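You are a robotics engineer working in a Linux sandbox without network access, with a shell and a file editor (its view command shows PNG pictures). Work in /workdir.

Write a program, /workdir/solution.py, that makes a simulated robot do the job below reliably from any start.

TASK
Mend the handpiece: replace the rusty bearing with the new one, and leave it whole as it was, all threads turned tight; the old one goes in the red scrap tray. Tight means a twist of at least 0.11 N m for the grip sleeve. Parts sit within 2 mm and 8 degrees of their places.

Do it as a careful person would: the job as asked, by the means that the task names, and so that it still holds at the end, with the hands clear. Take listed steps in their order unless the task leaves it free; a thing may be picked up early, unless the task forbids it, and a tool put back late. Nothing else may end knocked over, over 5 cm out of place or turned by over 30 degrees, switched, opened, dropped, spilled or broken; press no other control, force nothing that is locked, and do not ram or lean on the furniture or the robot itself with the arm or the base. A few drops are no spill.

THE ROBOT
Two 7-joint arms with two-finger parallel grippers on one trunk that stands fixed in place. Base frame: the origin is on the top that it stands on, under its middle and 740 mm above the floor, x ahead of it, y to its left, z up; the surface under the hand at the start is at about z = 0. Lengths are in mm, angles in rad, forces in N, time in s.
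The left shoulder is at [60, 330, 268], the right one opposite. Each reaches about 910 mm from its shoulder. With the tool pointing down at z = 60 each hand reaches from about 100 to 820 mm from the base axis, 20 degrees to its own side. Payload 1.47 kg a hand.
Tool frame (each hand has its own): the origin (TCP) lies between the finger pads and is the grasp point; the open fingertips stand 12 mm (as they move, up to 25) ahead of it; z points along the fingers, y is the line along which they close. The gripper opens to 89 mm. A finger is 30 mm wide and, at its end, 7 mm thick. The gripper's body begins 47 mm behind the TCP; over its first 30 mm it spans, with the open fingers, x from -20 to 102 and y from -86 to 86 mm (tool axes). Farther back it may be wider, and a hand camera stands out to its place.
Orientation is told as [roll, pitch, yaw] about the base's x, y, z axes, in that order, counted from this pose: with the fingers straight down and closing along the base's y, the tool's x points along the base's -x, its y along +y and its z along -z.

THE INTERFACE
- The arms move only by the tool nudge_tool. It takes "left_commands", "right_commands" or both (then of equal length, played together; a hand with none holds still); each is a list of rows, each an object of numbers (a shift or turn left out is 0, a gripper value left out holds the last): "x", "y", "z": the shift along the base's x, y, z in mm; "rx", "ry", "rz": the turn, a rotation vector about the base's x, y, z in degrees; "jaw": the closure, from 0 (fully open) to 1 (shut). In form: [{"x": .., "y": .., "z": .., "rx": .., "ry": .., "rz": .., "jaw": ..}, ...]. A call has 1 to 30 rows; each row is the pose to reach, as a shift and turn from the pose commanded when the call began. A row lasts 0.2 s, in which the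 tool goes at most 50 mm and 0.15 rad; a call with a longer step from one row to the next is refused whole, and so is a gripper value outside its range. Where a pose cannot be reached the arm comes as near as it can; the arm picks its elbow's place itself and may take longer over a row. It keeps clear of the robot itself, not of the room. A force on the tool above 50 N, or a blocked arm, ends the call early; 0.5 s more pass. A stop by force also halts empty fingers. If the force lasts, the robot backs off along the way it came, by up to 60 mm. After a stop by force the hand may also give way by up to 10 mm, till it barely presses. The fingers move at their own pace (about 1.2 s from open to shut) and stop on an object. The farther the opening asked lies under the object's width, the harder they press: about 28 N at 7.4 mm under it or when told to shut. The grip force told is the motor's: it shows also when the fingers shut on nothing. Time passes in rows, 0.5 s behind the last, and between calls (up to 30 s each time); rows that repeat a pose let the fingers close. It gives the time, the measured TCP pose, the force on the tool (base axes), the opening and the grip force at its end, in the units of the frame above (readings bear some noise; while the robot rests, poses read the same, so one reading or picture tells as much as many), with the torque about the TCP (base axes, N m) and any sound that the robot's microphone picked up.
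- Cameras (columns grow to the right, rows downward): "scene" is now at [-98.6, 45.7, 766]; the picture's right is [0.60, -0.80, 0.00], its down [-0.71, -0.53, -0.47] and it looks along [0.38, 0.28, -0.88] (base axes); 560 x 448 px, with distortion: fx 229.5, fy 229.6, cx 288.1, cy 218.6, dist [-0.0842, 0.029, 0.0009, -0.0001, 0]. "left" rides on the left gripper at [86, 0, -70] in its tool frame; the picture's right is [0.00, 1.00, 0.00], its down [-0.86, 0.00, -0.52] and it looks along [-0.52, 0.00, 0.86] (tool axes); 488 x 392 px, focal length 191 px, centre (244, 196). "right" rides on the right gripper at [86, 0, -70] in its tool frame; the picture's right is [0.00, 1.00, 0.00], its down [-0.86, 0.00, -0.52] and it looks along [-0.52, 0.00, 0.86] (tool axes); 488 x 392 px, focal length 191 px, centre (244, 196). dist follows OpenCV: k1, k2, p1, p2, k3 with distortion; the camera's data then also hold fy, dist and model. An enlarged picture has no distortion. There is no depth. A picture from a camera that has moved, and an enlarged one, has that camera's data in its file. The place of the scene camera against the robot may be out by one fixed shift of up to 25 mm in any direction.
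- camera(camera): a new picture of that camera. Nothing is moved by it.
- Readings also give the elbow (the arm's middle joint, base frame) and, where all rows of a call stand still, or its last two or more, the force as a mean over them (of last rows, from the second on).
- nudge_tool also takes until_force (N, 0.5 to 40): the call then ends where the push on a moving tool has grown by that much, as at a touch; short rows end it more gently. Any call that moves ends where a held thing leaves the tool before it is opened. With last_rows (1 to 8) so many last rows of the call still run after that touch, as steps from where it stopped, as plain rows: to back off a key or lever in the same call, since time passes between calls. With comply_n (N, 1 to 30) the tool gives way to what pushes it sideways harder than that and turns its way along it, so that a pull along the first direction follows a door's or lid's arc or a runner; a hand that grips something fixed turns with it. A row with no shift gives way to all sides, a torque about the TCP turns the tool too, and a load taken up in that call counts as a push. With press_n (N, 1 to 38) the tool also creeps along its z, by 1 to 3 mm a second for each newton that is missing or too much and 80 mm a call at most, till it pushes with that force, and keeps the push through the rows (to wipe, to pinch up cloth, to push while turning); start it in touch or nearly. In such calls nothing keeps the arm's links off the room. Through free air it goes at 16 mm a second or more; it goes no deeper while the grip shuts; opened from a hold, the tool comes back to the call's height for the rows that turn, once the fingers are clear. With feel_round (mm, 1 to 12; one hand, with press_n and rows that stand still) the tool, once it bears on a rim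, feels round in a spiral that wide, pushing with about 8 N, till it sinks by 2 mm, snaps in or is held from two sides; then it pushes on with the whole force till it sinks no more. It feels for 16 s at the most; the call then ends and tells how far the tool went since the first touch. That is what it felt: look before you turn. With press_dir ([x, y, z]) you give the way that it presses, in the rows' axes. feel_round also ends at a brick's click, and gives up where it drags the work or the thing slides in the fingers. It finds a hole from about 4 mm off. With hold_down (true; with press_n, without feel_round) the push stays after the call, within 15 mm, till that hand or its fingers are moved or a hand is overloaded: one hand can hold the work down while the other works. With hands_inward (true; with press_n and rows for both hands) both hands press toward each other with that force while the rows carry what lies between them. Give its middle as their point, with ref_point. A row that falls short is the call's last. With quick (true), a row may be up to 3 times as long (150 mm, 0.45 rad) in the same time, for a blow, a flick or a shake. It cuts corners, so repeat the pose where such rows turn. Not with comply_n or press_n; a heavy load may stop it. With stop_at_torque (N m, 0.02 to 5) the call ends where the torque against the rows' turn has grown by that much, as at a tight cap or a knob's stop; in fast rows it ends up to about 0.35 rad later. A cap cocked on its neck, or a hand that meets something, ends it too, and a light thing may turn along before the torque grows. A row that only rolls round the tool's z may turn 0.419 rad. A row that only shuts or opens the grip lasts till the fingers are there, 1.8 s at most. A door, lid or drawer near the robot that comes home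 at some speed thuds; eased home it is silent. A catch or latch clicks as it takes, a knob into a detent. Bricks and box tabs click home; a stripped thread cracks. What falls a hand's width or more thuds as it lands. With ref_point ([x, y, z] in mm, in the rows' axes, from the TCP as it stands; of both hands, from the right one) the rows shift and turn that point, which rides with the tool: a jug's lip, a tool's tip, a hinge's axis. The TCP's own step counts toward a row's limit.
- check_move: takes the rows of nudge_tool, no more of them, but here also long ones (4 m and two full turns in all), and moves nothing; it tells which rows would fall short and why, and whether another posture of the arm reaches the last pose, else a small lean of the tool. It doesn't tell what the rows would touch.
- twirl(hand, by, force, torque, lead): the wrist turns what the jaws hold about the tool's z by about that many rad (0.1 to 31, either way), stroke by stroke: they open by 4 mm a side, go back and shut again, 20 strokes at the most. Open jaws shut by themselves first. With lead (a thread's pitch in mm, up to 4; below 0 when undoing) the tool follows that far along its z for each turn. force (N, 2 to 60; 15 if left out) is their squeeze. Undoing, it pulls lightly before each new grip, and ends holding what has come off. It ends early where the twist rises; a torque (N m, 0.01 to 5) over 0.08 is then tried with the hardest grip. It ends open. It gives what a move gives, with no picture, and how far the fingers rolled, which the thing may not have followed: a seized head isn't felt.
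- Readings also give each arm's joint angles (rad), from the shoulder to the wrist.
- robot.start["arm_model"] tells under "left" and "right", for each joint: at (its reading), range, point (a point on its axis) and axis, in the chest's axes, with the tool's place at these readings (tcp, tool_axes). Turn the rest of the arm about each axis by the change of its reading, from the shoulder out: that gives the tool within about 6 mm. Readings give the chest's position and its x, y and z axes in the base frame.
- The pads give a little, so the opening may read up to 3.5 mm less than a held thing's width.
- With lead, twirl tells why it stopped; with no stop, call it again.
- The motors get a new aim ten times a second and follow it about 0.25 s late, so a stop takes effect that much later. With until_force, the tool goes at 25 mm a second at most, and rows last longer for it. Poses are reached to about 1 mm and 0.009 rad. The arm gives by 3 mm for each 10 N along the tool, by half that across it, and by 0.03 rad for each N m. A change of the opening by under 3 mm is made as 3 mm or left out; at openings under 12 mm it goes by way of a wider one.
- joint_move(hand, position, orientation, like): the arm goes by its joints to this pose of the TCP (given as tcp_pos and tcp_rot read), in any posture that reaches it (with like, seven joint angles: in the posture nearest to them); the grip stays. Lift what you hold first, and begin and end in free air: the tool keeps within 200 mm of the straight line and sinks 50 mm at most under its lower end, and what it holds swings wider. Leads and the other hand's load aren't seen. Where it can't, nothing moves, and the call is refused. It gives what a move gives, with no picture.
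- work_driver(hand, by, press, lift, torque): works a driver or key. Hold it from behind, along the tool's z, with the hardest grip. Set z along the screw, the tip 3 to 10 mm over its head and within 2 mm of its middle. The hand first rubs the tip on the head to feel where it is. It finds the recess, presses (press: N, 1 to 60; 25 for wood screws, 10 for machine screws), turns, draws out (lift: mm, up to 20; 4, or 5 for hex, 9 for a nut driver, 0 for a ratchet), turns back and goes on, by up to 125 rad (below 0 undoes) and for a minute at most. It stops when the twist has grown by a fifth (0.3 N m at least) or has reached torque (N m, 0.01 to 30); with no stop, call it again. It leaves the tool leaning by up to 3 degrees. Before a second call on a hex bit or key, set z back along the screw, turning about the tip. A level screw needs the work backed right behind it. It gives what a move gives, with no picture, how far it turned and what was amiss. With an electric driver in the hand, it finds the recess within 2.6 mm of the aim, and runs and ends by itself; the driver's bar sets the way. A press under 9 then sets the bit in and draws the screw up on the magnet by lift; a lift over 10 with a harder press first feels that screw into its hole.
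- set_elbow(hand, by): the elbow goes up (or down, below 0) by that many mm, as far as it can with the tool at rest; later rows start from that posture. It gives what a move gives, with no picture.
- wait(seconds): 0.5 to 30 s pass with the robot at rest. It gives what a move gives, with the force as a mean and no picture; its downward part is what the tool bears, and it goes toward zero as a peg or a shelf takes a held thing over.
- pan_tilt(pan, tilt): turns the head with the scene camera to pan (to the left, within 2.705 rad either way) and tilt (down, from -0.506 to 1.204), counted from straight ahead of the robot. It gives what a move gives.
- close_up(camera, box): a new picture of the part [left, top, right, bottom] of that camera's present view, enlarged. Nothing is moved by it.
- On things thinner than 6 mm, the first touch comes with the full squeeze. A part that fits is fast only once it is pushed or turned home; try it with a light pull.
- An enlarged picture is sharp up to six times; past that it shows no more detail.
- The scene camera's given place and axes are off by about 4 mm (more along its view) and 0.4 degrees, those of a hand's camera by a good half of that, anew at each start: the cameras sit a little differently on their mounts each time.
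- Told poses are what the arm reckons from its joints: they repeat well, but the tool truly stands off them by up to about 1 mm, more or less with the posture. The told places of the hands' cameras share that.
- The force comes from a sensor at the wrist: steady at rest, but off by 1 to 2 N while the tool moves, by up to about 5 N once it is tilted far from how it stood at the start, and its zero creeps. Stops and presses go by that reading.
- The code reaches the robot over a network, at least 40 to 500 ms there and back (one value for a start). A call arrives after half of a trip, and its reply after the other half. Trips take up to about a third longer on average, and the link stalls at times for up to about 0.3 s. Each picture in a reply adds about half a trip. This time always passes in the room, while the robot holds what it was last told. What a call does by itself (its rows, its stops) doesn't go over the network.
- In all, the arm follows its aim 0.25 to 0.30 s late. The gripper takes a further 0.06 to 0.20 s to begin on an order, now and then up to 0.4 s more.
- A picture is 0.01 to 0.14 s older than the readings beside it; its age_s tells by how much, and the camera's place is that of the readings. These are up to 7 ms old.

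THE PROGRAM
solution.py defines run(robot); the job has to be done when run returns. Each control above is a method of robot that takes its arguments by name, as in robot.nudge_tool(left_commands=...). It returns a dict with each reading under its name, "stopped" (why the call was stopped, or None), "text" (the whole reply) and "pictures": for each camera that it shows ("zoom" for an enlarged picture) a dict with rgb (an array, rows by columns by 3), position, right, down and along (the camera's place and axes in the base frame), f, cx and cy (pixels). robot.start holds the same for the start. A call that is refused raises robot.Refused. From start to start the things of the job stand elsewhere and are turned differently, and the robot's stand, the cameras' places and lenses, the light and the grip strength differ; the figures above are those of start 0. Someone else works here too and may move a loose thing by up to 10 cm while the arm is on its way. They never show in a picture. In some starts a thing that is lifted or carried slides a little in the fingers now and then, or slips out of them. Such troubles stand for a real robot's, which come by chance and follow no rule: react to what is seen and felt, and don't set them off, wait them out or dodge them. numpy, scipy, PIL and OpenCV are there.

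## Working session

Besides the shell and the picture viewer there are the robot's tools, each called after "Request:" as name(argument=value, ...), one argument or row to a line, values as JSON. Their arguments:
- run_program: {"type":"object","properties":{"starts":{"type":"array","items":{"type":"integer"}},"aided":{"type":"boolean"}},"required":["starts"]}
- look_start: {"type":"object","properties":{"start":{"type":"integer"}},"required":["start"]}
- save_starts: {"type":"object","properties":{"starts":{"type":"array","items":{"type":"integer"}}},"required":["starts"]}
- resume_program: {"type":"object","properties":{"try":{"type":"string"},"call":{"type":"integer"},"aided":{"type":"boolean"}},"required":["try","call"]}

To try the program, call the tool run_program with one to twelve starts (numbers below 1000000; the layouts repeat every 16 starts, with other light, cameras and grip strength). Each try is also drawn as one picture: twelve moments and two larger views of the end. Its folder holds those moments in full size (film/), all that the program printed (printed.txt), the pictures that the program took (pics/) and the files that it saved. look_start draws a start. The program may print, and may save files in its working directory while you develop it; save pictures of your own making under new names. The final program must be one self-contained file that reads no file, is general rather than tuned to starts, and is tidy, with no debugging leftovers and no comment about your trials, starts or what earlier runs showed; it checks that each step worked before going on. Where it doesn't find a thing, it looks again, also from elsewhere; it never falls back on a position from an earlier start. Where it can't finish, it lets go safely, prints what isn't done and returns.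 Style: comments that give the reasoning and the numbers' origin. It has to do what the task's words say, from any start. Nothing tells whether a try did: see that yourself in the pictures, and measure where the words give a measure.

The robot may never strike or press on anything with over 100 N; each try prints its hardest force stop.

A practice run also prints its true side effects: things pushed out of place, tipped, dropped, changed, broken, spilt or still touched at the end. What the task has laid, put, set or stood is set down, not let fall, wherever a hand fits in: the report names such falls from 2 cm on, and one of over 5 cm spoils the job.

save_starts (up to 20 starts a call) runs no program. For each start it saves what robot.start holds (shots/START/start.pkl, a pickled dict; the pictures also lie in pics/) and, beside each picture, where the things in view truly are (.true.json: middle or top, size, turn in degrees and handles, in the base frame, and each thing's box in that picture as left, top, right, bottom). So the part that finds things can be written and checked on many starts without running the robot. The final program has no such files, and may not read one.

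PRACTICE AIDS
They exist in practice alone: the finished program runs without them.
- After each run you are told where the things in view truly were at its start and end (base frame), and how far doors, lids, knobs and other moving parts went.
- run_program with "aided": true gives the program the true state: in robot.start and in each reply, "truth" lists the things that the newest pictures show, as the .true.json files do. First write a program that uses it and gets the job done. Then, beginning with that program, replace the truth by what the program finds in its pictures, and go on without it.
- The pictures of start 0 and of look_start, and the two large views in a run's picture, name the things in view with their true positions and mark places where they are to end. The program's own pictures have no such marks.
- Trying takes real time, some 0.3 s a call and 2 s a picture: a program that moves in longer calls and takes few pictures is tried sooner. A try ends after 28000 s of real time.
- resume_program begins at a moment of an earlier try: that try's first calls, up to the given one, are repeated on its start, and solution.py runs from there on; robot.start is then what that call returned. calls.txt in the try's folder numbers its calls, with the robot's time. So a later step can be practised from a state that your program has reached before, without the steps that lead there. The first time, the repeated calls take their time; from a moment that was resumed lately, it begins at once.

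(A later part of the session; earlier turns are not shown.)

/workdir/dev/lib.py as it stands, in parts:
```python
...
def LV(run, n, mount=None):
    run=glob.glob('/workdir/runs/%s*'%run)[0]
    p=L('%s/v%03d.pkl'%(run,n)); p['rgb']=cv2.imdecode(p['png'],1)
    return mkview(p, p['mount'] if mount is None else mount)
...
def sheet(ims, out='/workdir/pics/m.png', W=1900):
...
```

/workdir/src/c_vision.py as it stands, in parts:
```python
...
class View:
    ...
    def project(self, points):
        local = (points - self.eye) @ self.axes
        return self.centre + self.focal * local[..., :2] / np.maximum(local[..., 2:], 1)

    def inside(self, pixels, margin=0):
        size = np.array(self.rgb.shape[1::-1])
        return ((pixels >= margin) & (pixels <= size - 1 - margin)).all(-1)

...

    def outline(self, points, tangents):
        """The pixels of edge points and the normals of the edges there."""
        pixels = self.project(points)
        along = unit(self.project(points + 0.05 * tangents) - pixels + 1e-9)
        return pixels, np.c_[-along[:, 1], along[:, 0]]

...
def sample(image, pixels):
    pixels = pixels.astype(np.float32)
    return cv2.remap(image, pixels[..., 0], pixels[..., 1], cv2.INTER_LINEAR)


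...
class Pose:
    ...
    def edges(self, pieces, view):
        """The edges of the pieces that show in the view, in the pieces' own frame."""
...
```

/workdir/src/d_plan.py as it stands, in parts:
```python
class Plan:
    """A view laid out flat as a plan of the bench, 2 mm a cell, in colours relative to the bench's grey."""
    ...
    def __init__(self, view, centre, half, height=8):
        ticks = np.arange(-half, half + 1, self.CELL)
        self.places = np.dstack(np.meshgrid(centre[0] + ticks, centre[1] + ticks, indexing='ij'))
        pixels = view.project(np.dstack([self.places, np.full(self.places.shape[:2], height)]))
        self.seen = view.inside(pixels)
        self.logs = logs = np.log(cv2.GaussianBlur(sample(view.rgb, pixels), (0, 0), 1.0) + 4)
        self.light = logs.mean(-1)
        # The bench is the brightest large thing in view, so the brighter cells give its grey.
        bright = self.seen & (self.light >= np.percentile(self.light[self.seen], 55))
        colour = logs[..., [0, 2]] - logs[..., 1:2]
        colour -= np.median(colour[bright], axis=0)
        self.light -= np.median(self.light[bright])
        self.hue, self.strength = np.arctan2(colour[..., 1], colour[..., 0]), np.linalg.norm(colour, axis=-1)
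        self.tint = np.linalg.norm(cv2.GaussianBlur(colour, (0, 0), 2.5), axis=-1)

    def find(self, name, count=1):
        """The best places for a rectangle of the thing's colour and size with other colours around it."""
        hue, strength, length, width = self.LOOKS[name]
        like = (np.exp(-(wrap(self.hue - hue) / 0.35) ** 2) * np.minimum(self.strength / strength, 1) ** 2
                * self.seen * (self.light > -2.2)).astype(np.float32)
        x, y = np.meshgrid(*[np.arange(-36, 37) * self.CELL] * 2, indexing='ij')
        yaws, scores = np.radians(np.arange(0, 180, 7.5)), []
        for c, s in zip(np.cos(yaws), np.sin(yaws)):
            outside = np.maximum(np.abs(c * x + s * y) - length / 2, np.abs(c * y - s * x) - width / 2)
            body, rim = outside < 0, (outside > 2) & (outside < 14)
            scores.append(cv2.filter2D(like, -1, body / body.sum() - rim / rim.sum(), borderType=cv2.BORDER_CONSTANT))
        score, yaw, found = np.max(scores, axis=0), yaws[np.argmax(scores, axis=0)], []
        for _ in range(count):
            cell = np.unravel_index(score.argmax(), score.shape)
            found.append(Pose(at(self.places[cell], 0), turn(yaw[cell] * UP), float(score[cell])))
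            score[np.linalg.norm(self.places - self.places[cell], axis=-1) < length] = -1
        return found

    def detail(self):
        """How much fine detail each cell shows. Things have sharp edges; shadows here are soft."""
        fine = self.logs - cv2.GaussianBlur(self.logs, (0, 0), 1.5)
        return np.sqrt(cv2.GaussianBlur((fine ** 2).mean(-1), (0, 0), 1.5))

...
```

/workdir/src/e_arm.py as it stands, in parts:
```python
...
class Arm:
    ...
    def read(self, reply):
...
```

View /workdir/pics/m.png

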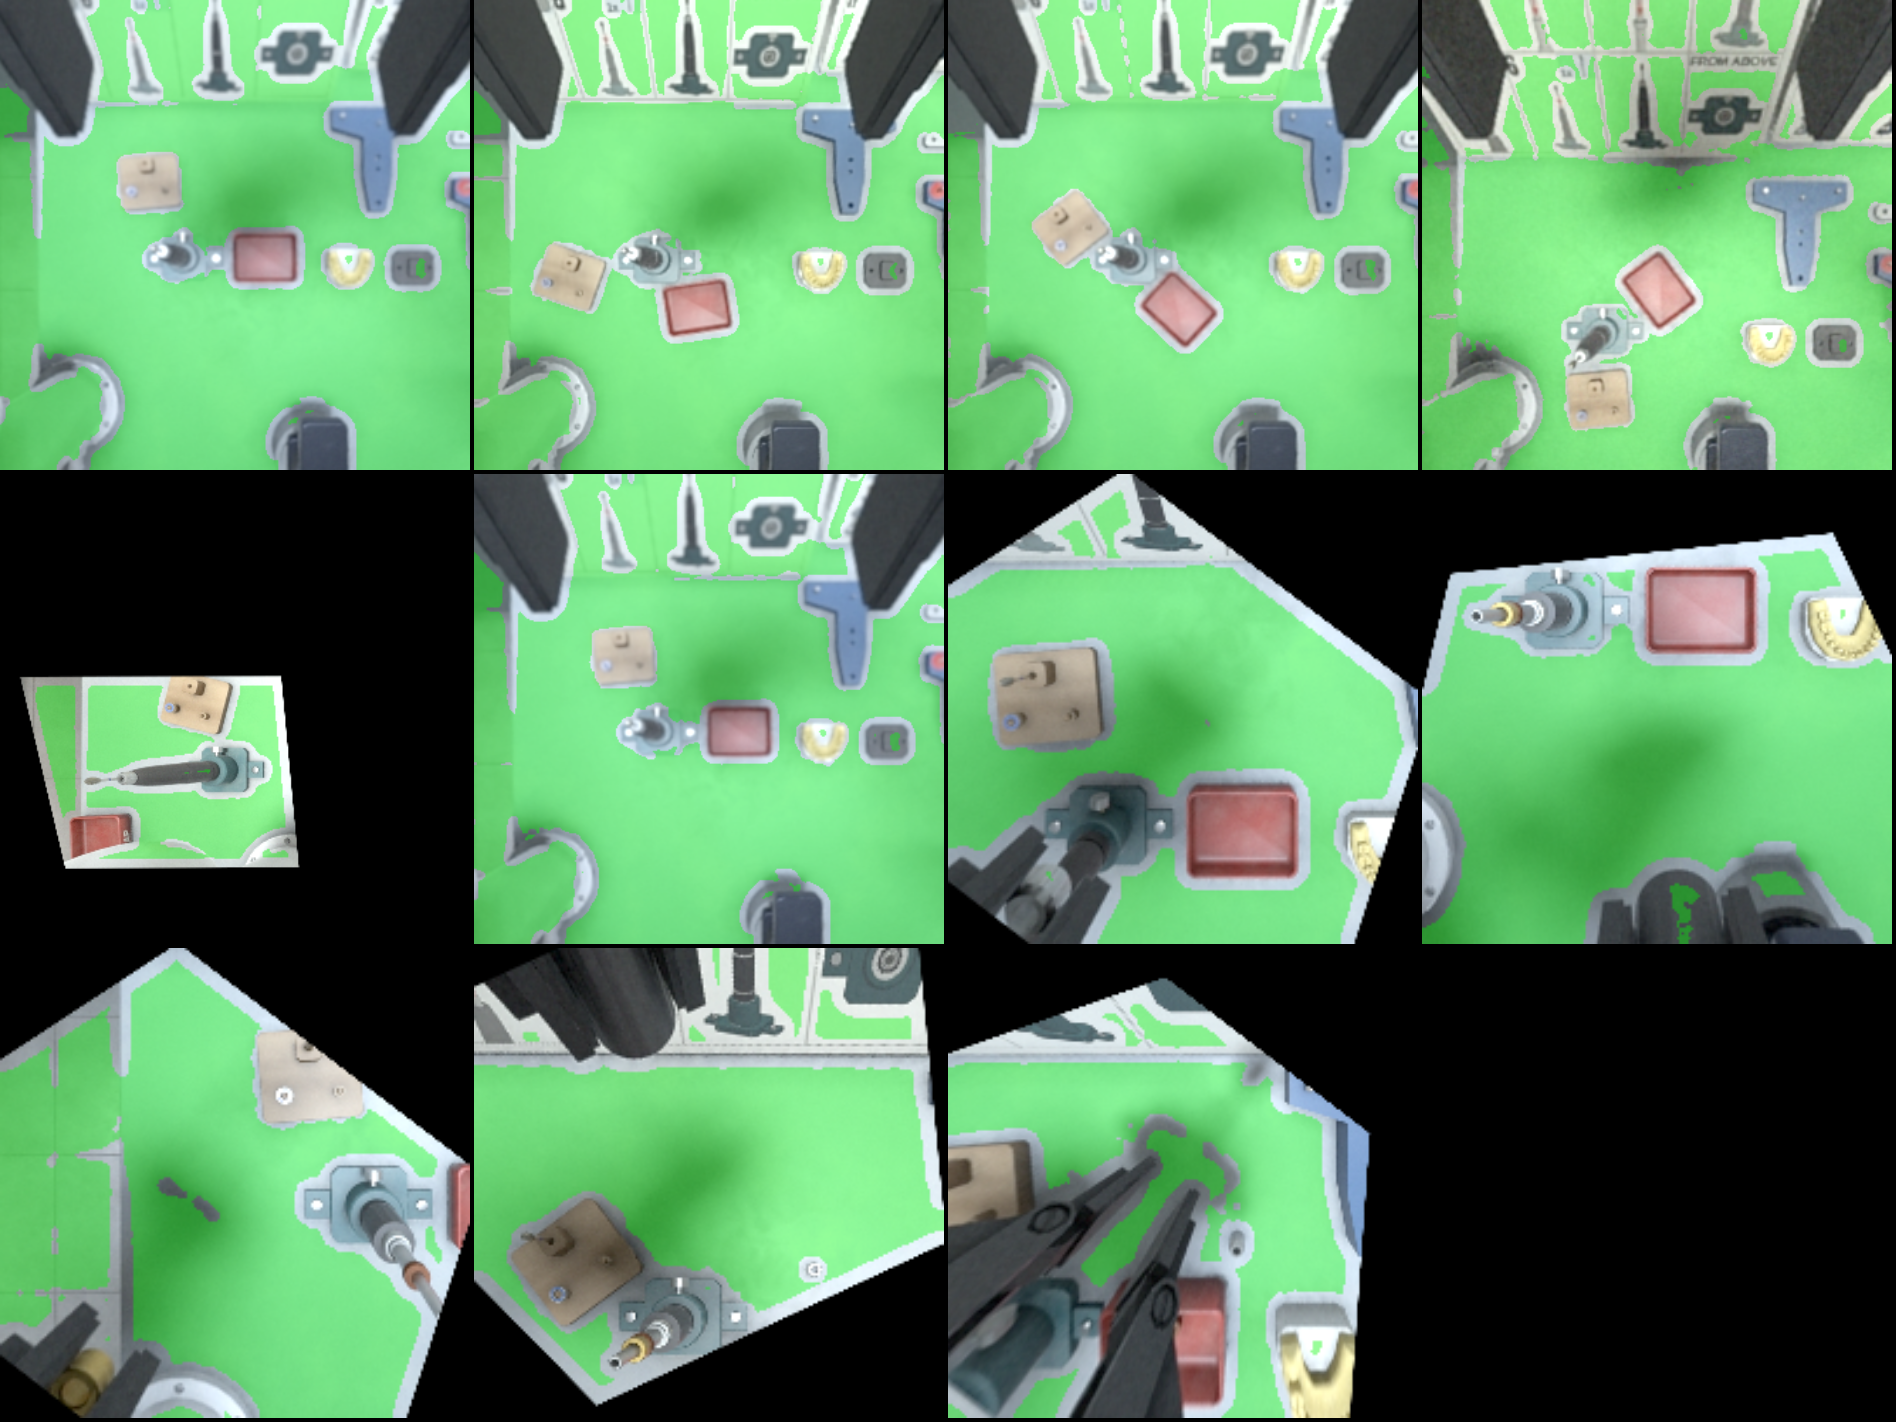

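```bash
cd /workdir && cp -r src dev/src_v1 && python3 - <<'EOF'
p='src/d_plan.py'; s=open(p).read()
i=s.index('    def detail(self):')
s=s[:i]+'''    def gap_to(self, place):
        return np.linalg.norm(self.places - place[:2], axis=-1)

    def clearance(self, free):
        """How far each cell lies from the nearest one that is not free."""
        return cv2.distanceTransform(np.pad(free, 1).astype(np.uint8), cv2.DIST_L2, 5)[1:-1, 1:-1] * self.CELL

    def bench(self, place):
        """The clearance on the bare bench around a place. The floor and the leaflet are as grey as the
        bench, so the faintest edge counts, and only what hangs together with the place."""
        faintest = 3 * np.percentile(self.detail[self.seen], 20)
        clear = self.clearance(self.seen & (self.tint < 0.06) & (self.light > -1.4) & (self.detail < faintest))
        patches = cv2.connectedComponents((clear > 25).astype(np.uint8))[1]
        return clear * np.isin(patches, patches[(self.gap_to(place) < 110) & (patches > 0)])

    def things(self):
        """The cells that show a thing: colour or sharp edges. The hand's own shadow has neither."""
        return self.seen & ((self.tint > 0.15) | (self.detail > 0.025))

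    def specks(self, count):
        """The places of small things, those that stand alone first."""
        detail = np.minimum(self.detail, 0.04)
        score = (cv2.GaussianBlur(detail, (0, 0), 2) - cv2.GaussianBlur(detail, (0, 0), 8)) * self.seen
        found = []
        while len(found) < count and score.max() > 0.004:
            found.append(at(self.places[np.unravel_index(score.argmax(), score.shape)], 0))
            score[self.gap_to(found[-1]) < 18] = 0
        return found


'''
s=s.replace("""        self.logs = logs = np.log(cv2.GaussianBlur(sample(view.rgb, pixels), (0, 0), 1.0) + 4)
""","""        logs = np.log(cv2.GaussianBlur(sample(view.rgb, pixels), (0, 0), 1.0) + 4)
        fine = logs - cv2.GaussianBlur(logs, (0, 0), 1.5)
        self.detail = np.sqrt(cv2.GaussianBlur((fine ** 2).mean(-1), (0, 0), 1.5))
""")
s=s.replace("score[np.linalg.norm(self.places - self.places[cell], axis=-1) < length] = -1","score[self.gap_to(self.places[cell]) < length] = -1")
s=s.replace("""        self.seen = view.inside(pixels)
""","""        self.seen = view.inside(pixels) & ~view.behind_fingers(ground)
""").replace("""        pixels = view.project(np.dstack([self.places, np.full(self.places.shape[:2], height)]))
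""","""        ground = np.dstack([self.places, np.full(self.places.shape[:2], height)])
        pixels = view.project(ground)
""")
open(p,'w').write(s)
p='src/c_vision.py'; s=open(p).read()
s=s.replace('''    def outline(self, points, tangents):
        """The pixels''','''    def behind_fingers(self, points):
        """Whether far points lie in the part of the picture that the fingers take up."""
        x, y, z = np.moveaxis((points - self.eye) @ self.tool, -1, 0)
        scale = (FINGERTIP - self.lens[2]) / np.maximum(z, 1)    # to where the rays pass the fingertips
        ahead = self.lens[0] + scale * x - 18
        return (ahead < 0) & (np.abs(scale * y) < self.opening / 2 + 16 - ahead)

    def outline(self, points, tangents):
        """The pixels''')
s=s.replace("return cv2.remap(image, pixels[..., 0], pixels[..., 1], cv2.INTER_LINEAR)","return cv2.remap(image, pixels[..., 0], pixels[..., 1], cv2.INTER_LINEAR, borderMode=cv2.BORDER_REPLICATE)")
open(p,'w').write(s)
EOF
grep -n "holder\|^view" runs/034_start4/log.txt | head; cat > dev/t_bare.py <<'EOF'
from lib import *
import sys
ims=[]
for run,n,c,half,h,ax in (('034_start12',1,(300,100),330,8,(265,172)),('034_start14',1,(300,100),330,8,(265,172)),('031_start3',1,(300,100),330,8,(265,172)),('034_start9',1,(300,100),330,8,(165,172)),('034_start4',3,(300,400),330,8,(215,422)),('025_start13',1,(300,100),330,8,(265,222)),('034_start0',1,(300,100),330,8,(265,172)),('034_start12',33,(362,110),200,0,0),('034_start12',37,(180,94),200,0,0),('034_start12',41,(282,286),200,0,0),('031_start3',24,(378,152),200,0,0),('034_start12',66,(378,52),200,0,0)):
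  try:
    v=LV(run,n); p=Plan(v,np.array(c,float),half,h)
    im=sample(v.rgb,v.project(np.dstack([p.places,np.full(p.places.shape[:2],h)])))
    im=np.clip(255*(im/np.percentile(im,99))**0.7,0,255).astype(np.uint8)[...,::-1]
    b=p.bench(np.array(ax))>0 if ax else p.things(); m=im.copy(); m[b]=(m[b]*0.6+np.array([0,100,0])).astype(np.uint8); m[~p.seen]//=3
    if not ax:
        for k,q in enumerate(p.specks(6)): cv2.circle(m,tuple(((q[:2]-p.places[0,0])/2).astype(int)[::-1].tolist()),8,(0,0,255) if k==0 else (255,0,0))
    x=m[::-1,::-1]; ims.append(cv2.resize(x,(470,470)))
  except Exception as e: print(run,e)
sheet(ims)
EOF
./py dev/t_bare.py
```

```text
7:view 1
9:view 2
10:holder [212.0, 412.0, 0.0] 0.78 [214.99, 414.86, 0.0] 0.67
18:view 3
21:view 4
29:view 5
33:view 6
36:view 7
39:view 8
42:view 9
025_start13 [Errno 2] No such file or directory: '/workdir/runs/025_start13/v001.pkl'
```

View /workdir/pics/m.png

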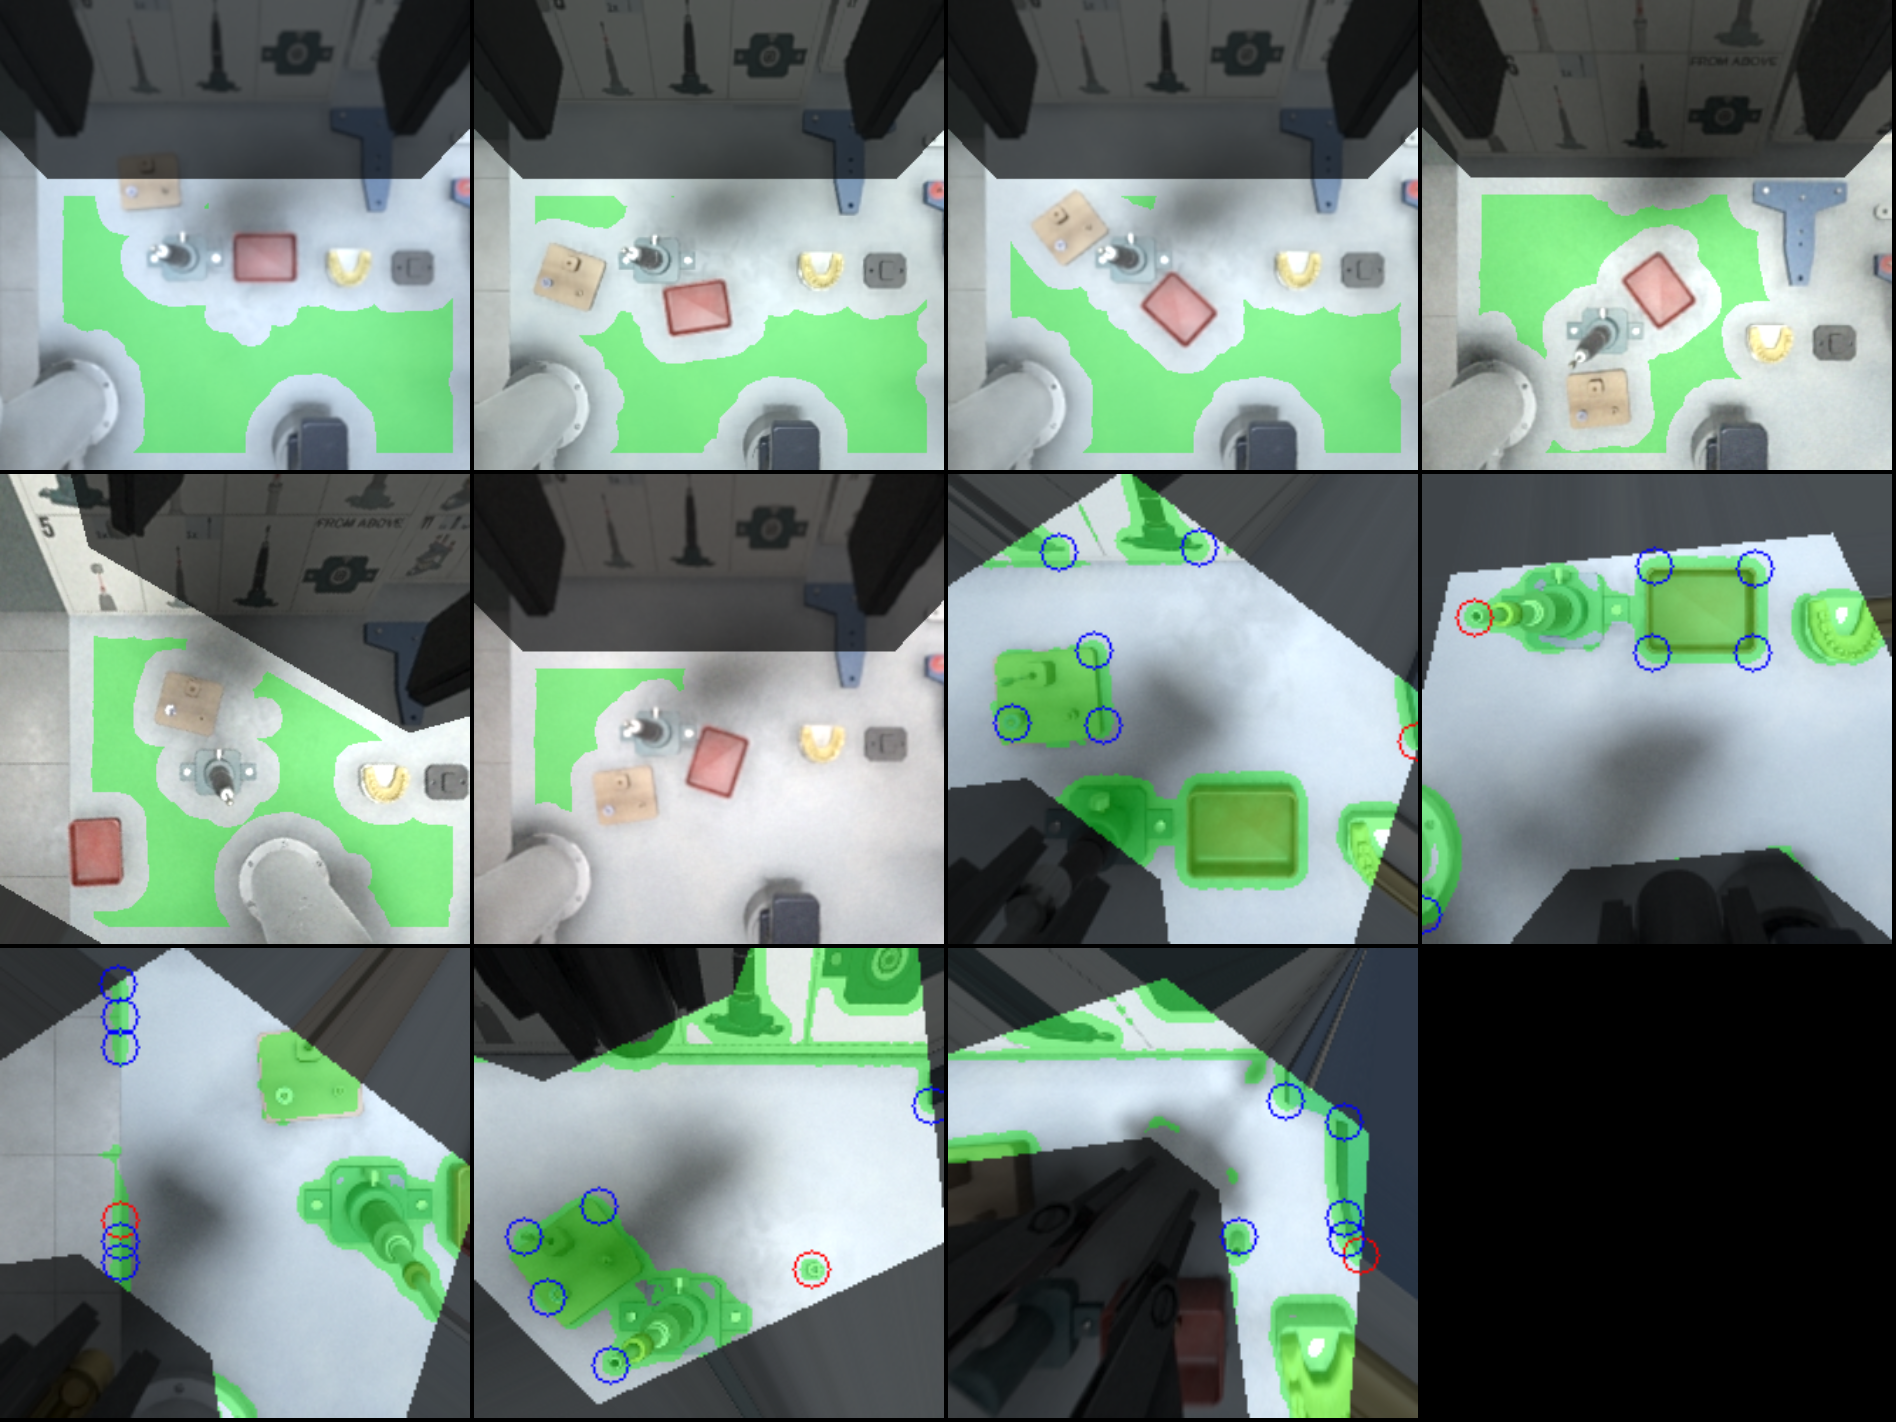

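```bash
cd /workdir && python3 - <<'EOF'
p='src/d_plan.py'; s=open(p).read()
s=s.replace("self.seen = view.inside(pixels) & ~view.behind_fingers(ground)","self.seen, self.hidden = view.inside(pixels), view.behind_fingers(ground)")
s=s.replace("return self.seen & ((self.tint","return self.seen & ~self.hidden & ((self.tint")
s=s.replace("cv2.GaussianBlur(detail, (0, 0), 8)) * self.seen","cv2.GaussianBlur(detail, (0, 0), 8)) * self.things()")
s=s.replace("faintest = 3 * np.percentile(self.detail[self.seen], 20)","faintest = 0.004 + 1.5 * np.percentile(self.detail[self.seen], 20)")
s=s.replace("self.gap_to(place) < 110","self.gap_to(place) < 140")
open(p,'w').write(s)
EOF
sed -i "s/,('034_start12',33,.*):$/,('031_start6',1,(300,100),330,8,(265,172))):/" dev/t_bare.py; ./py dev/t_bare.py
```

```text
025_start13 [Errno 2] No such file or directory: '/workdir/runs/025_start13/v001.pkl'
```

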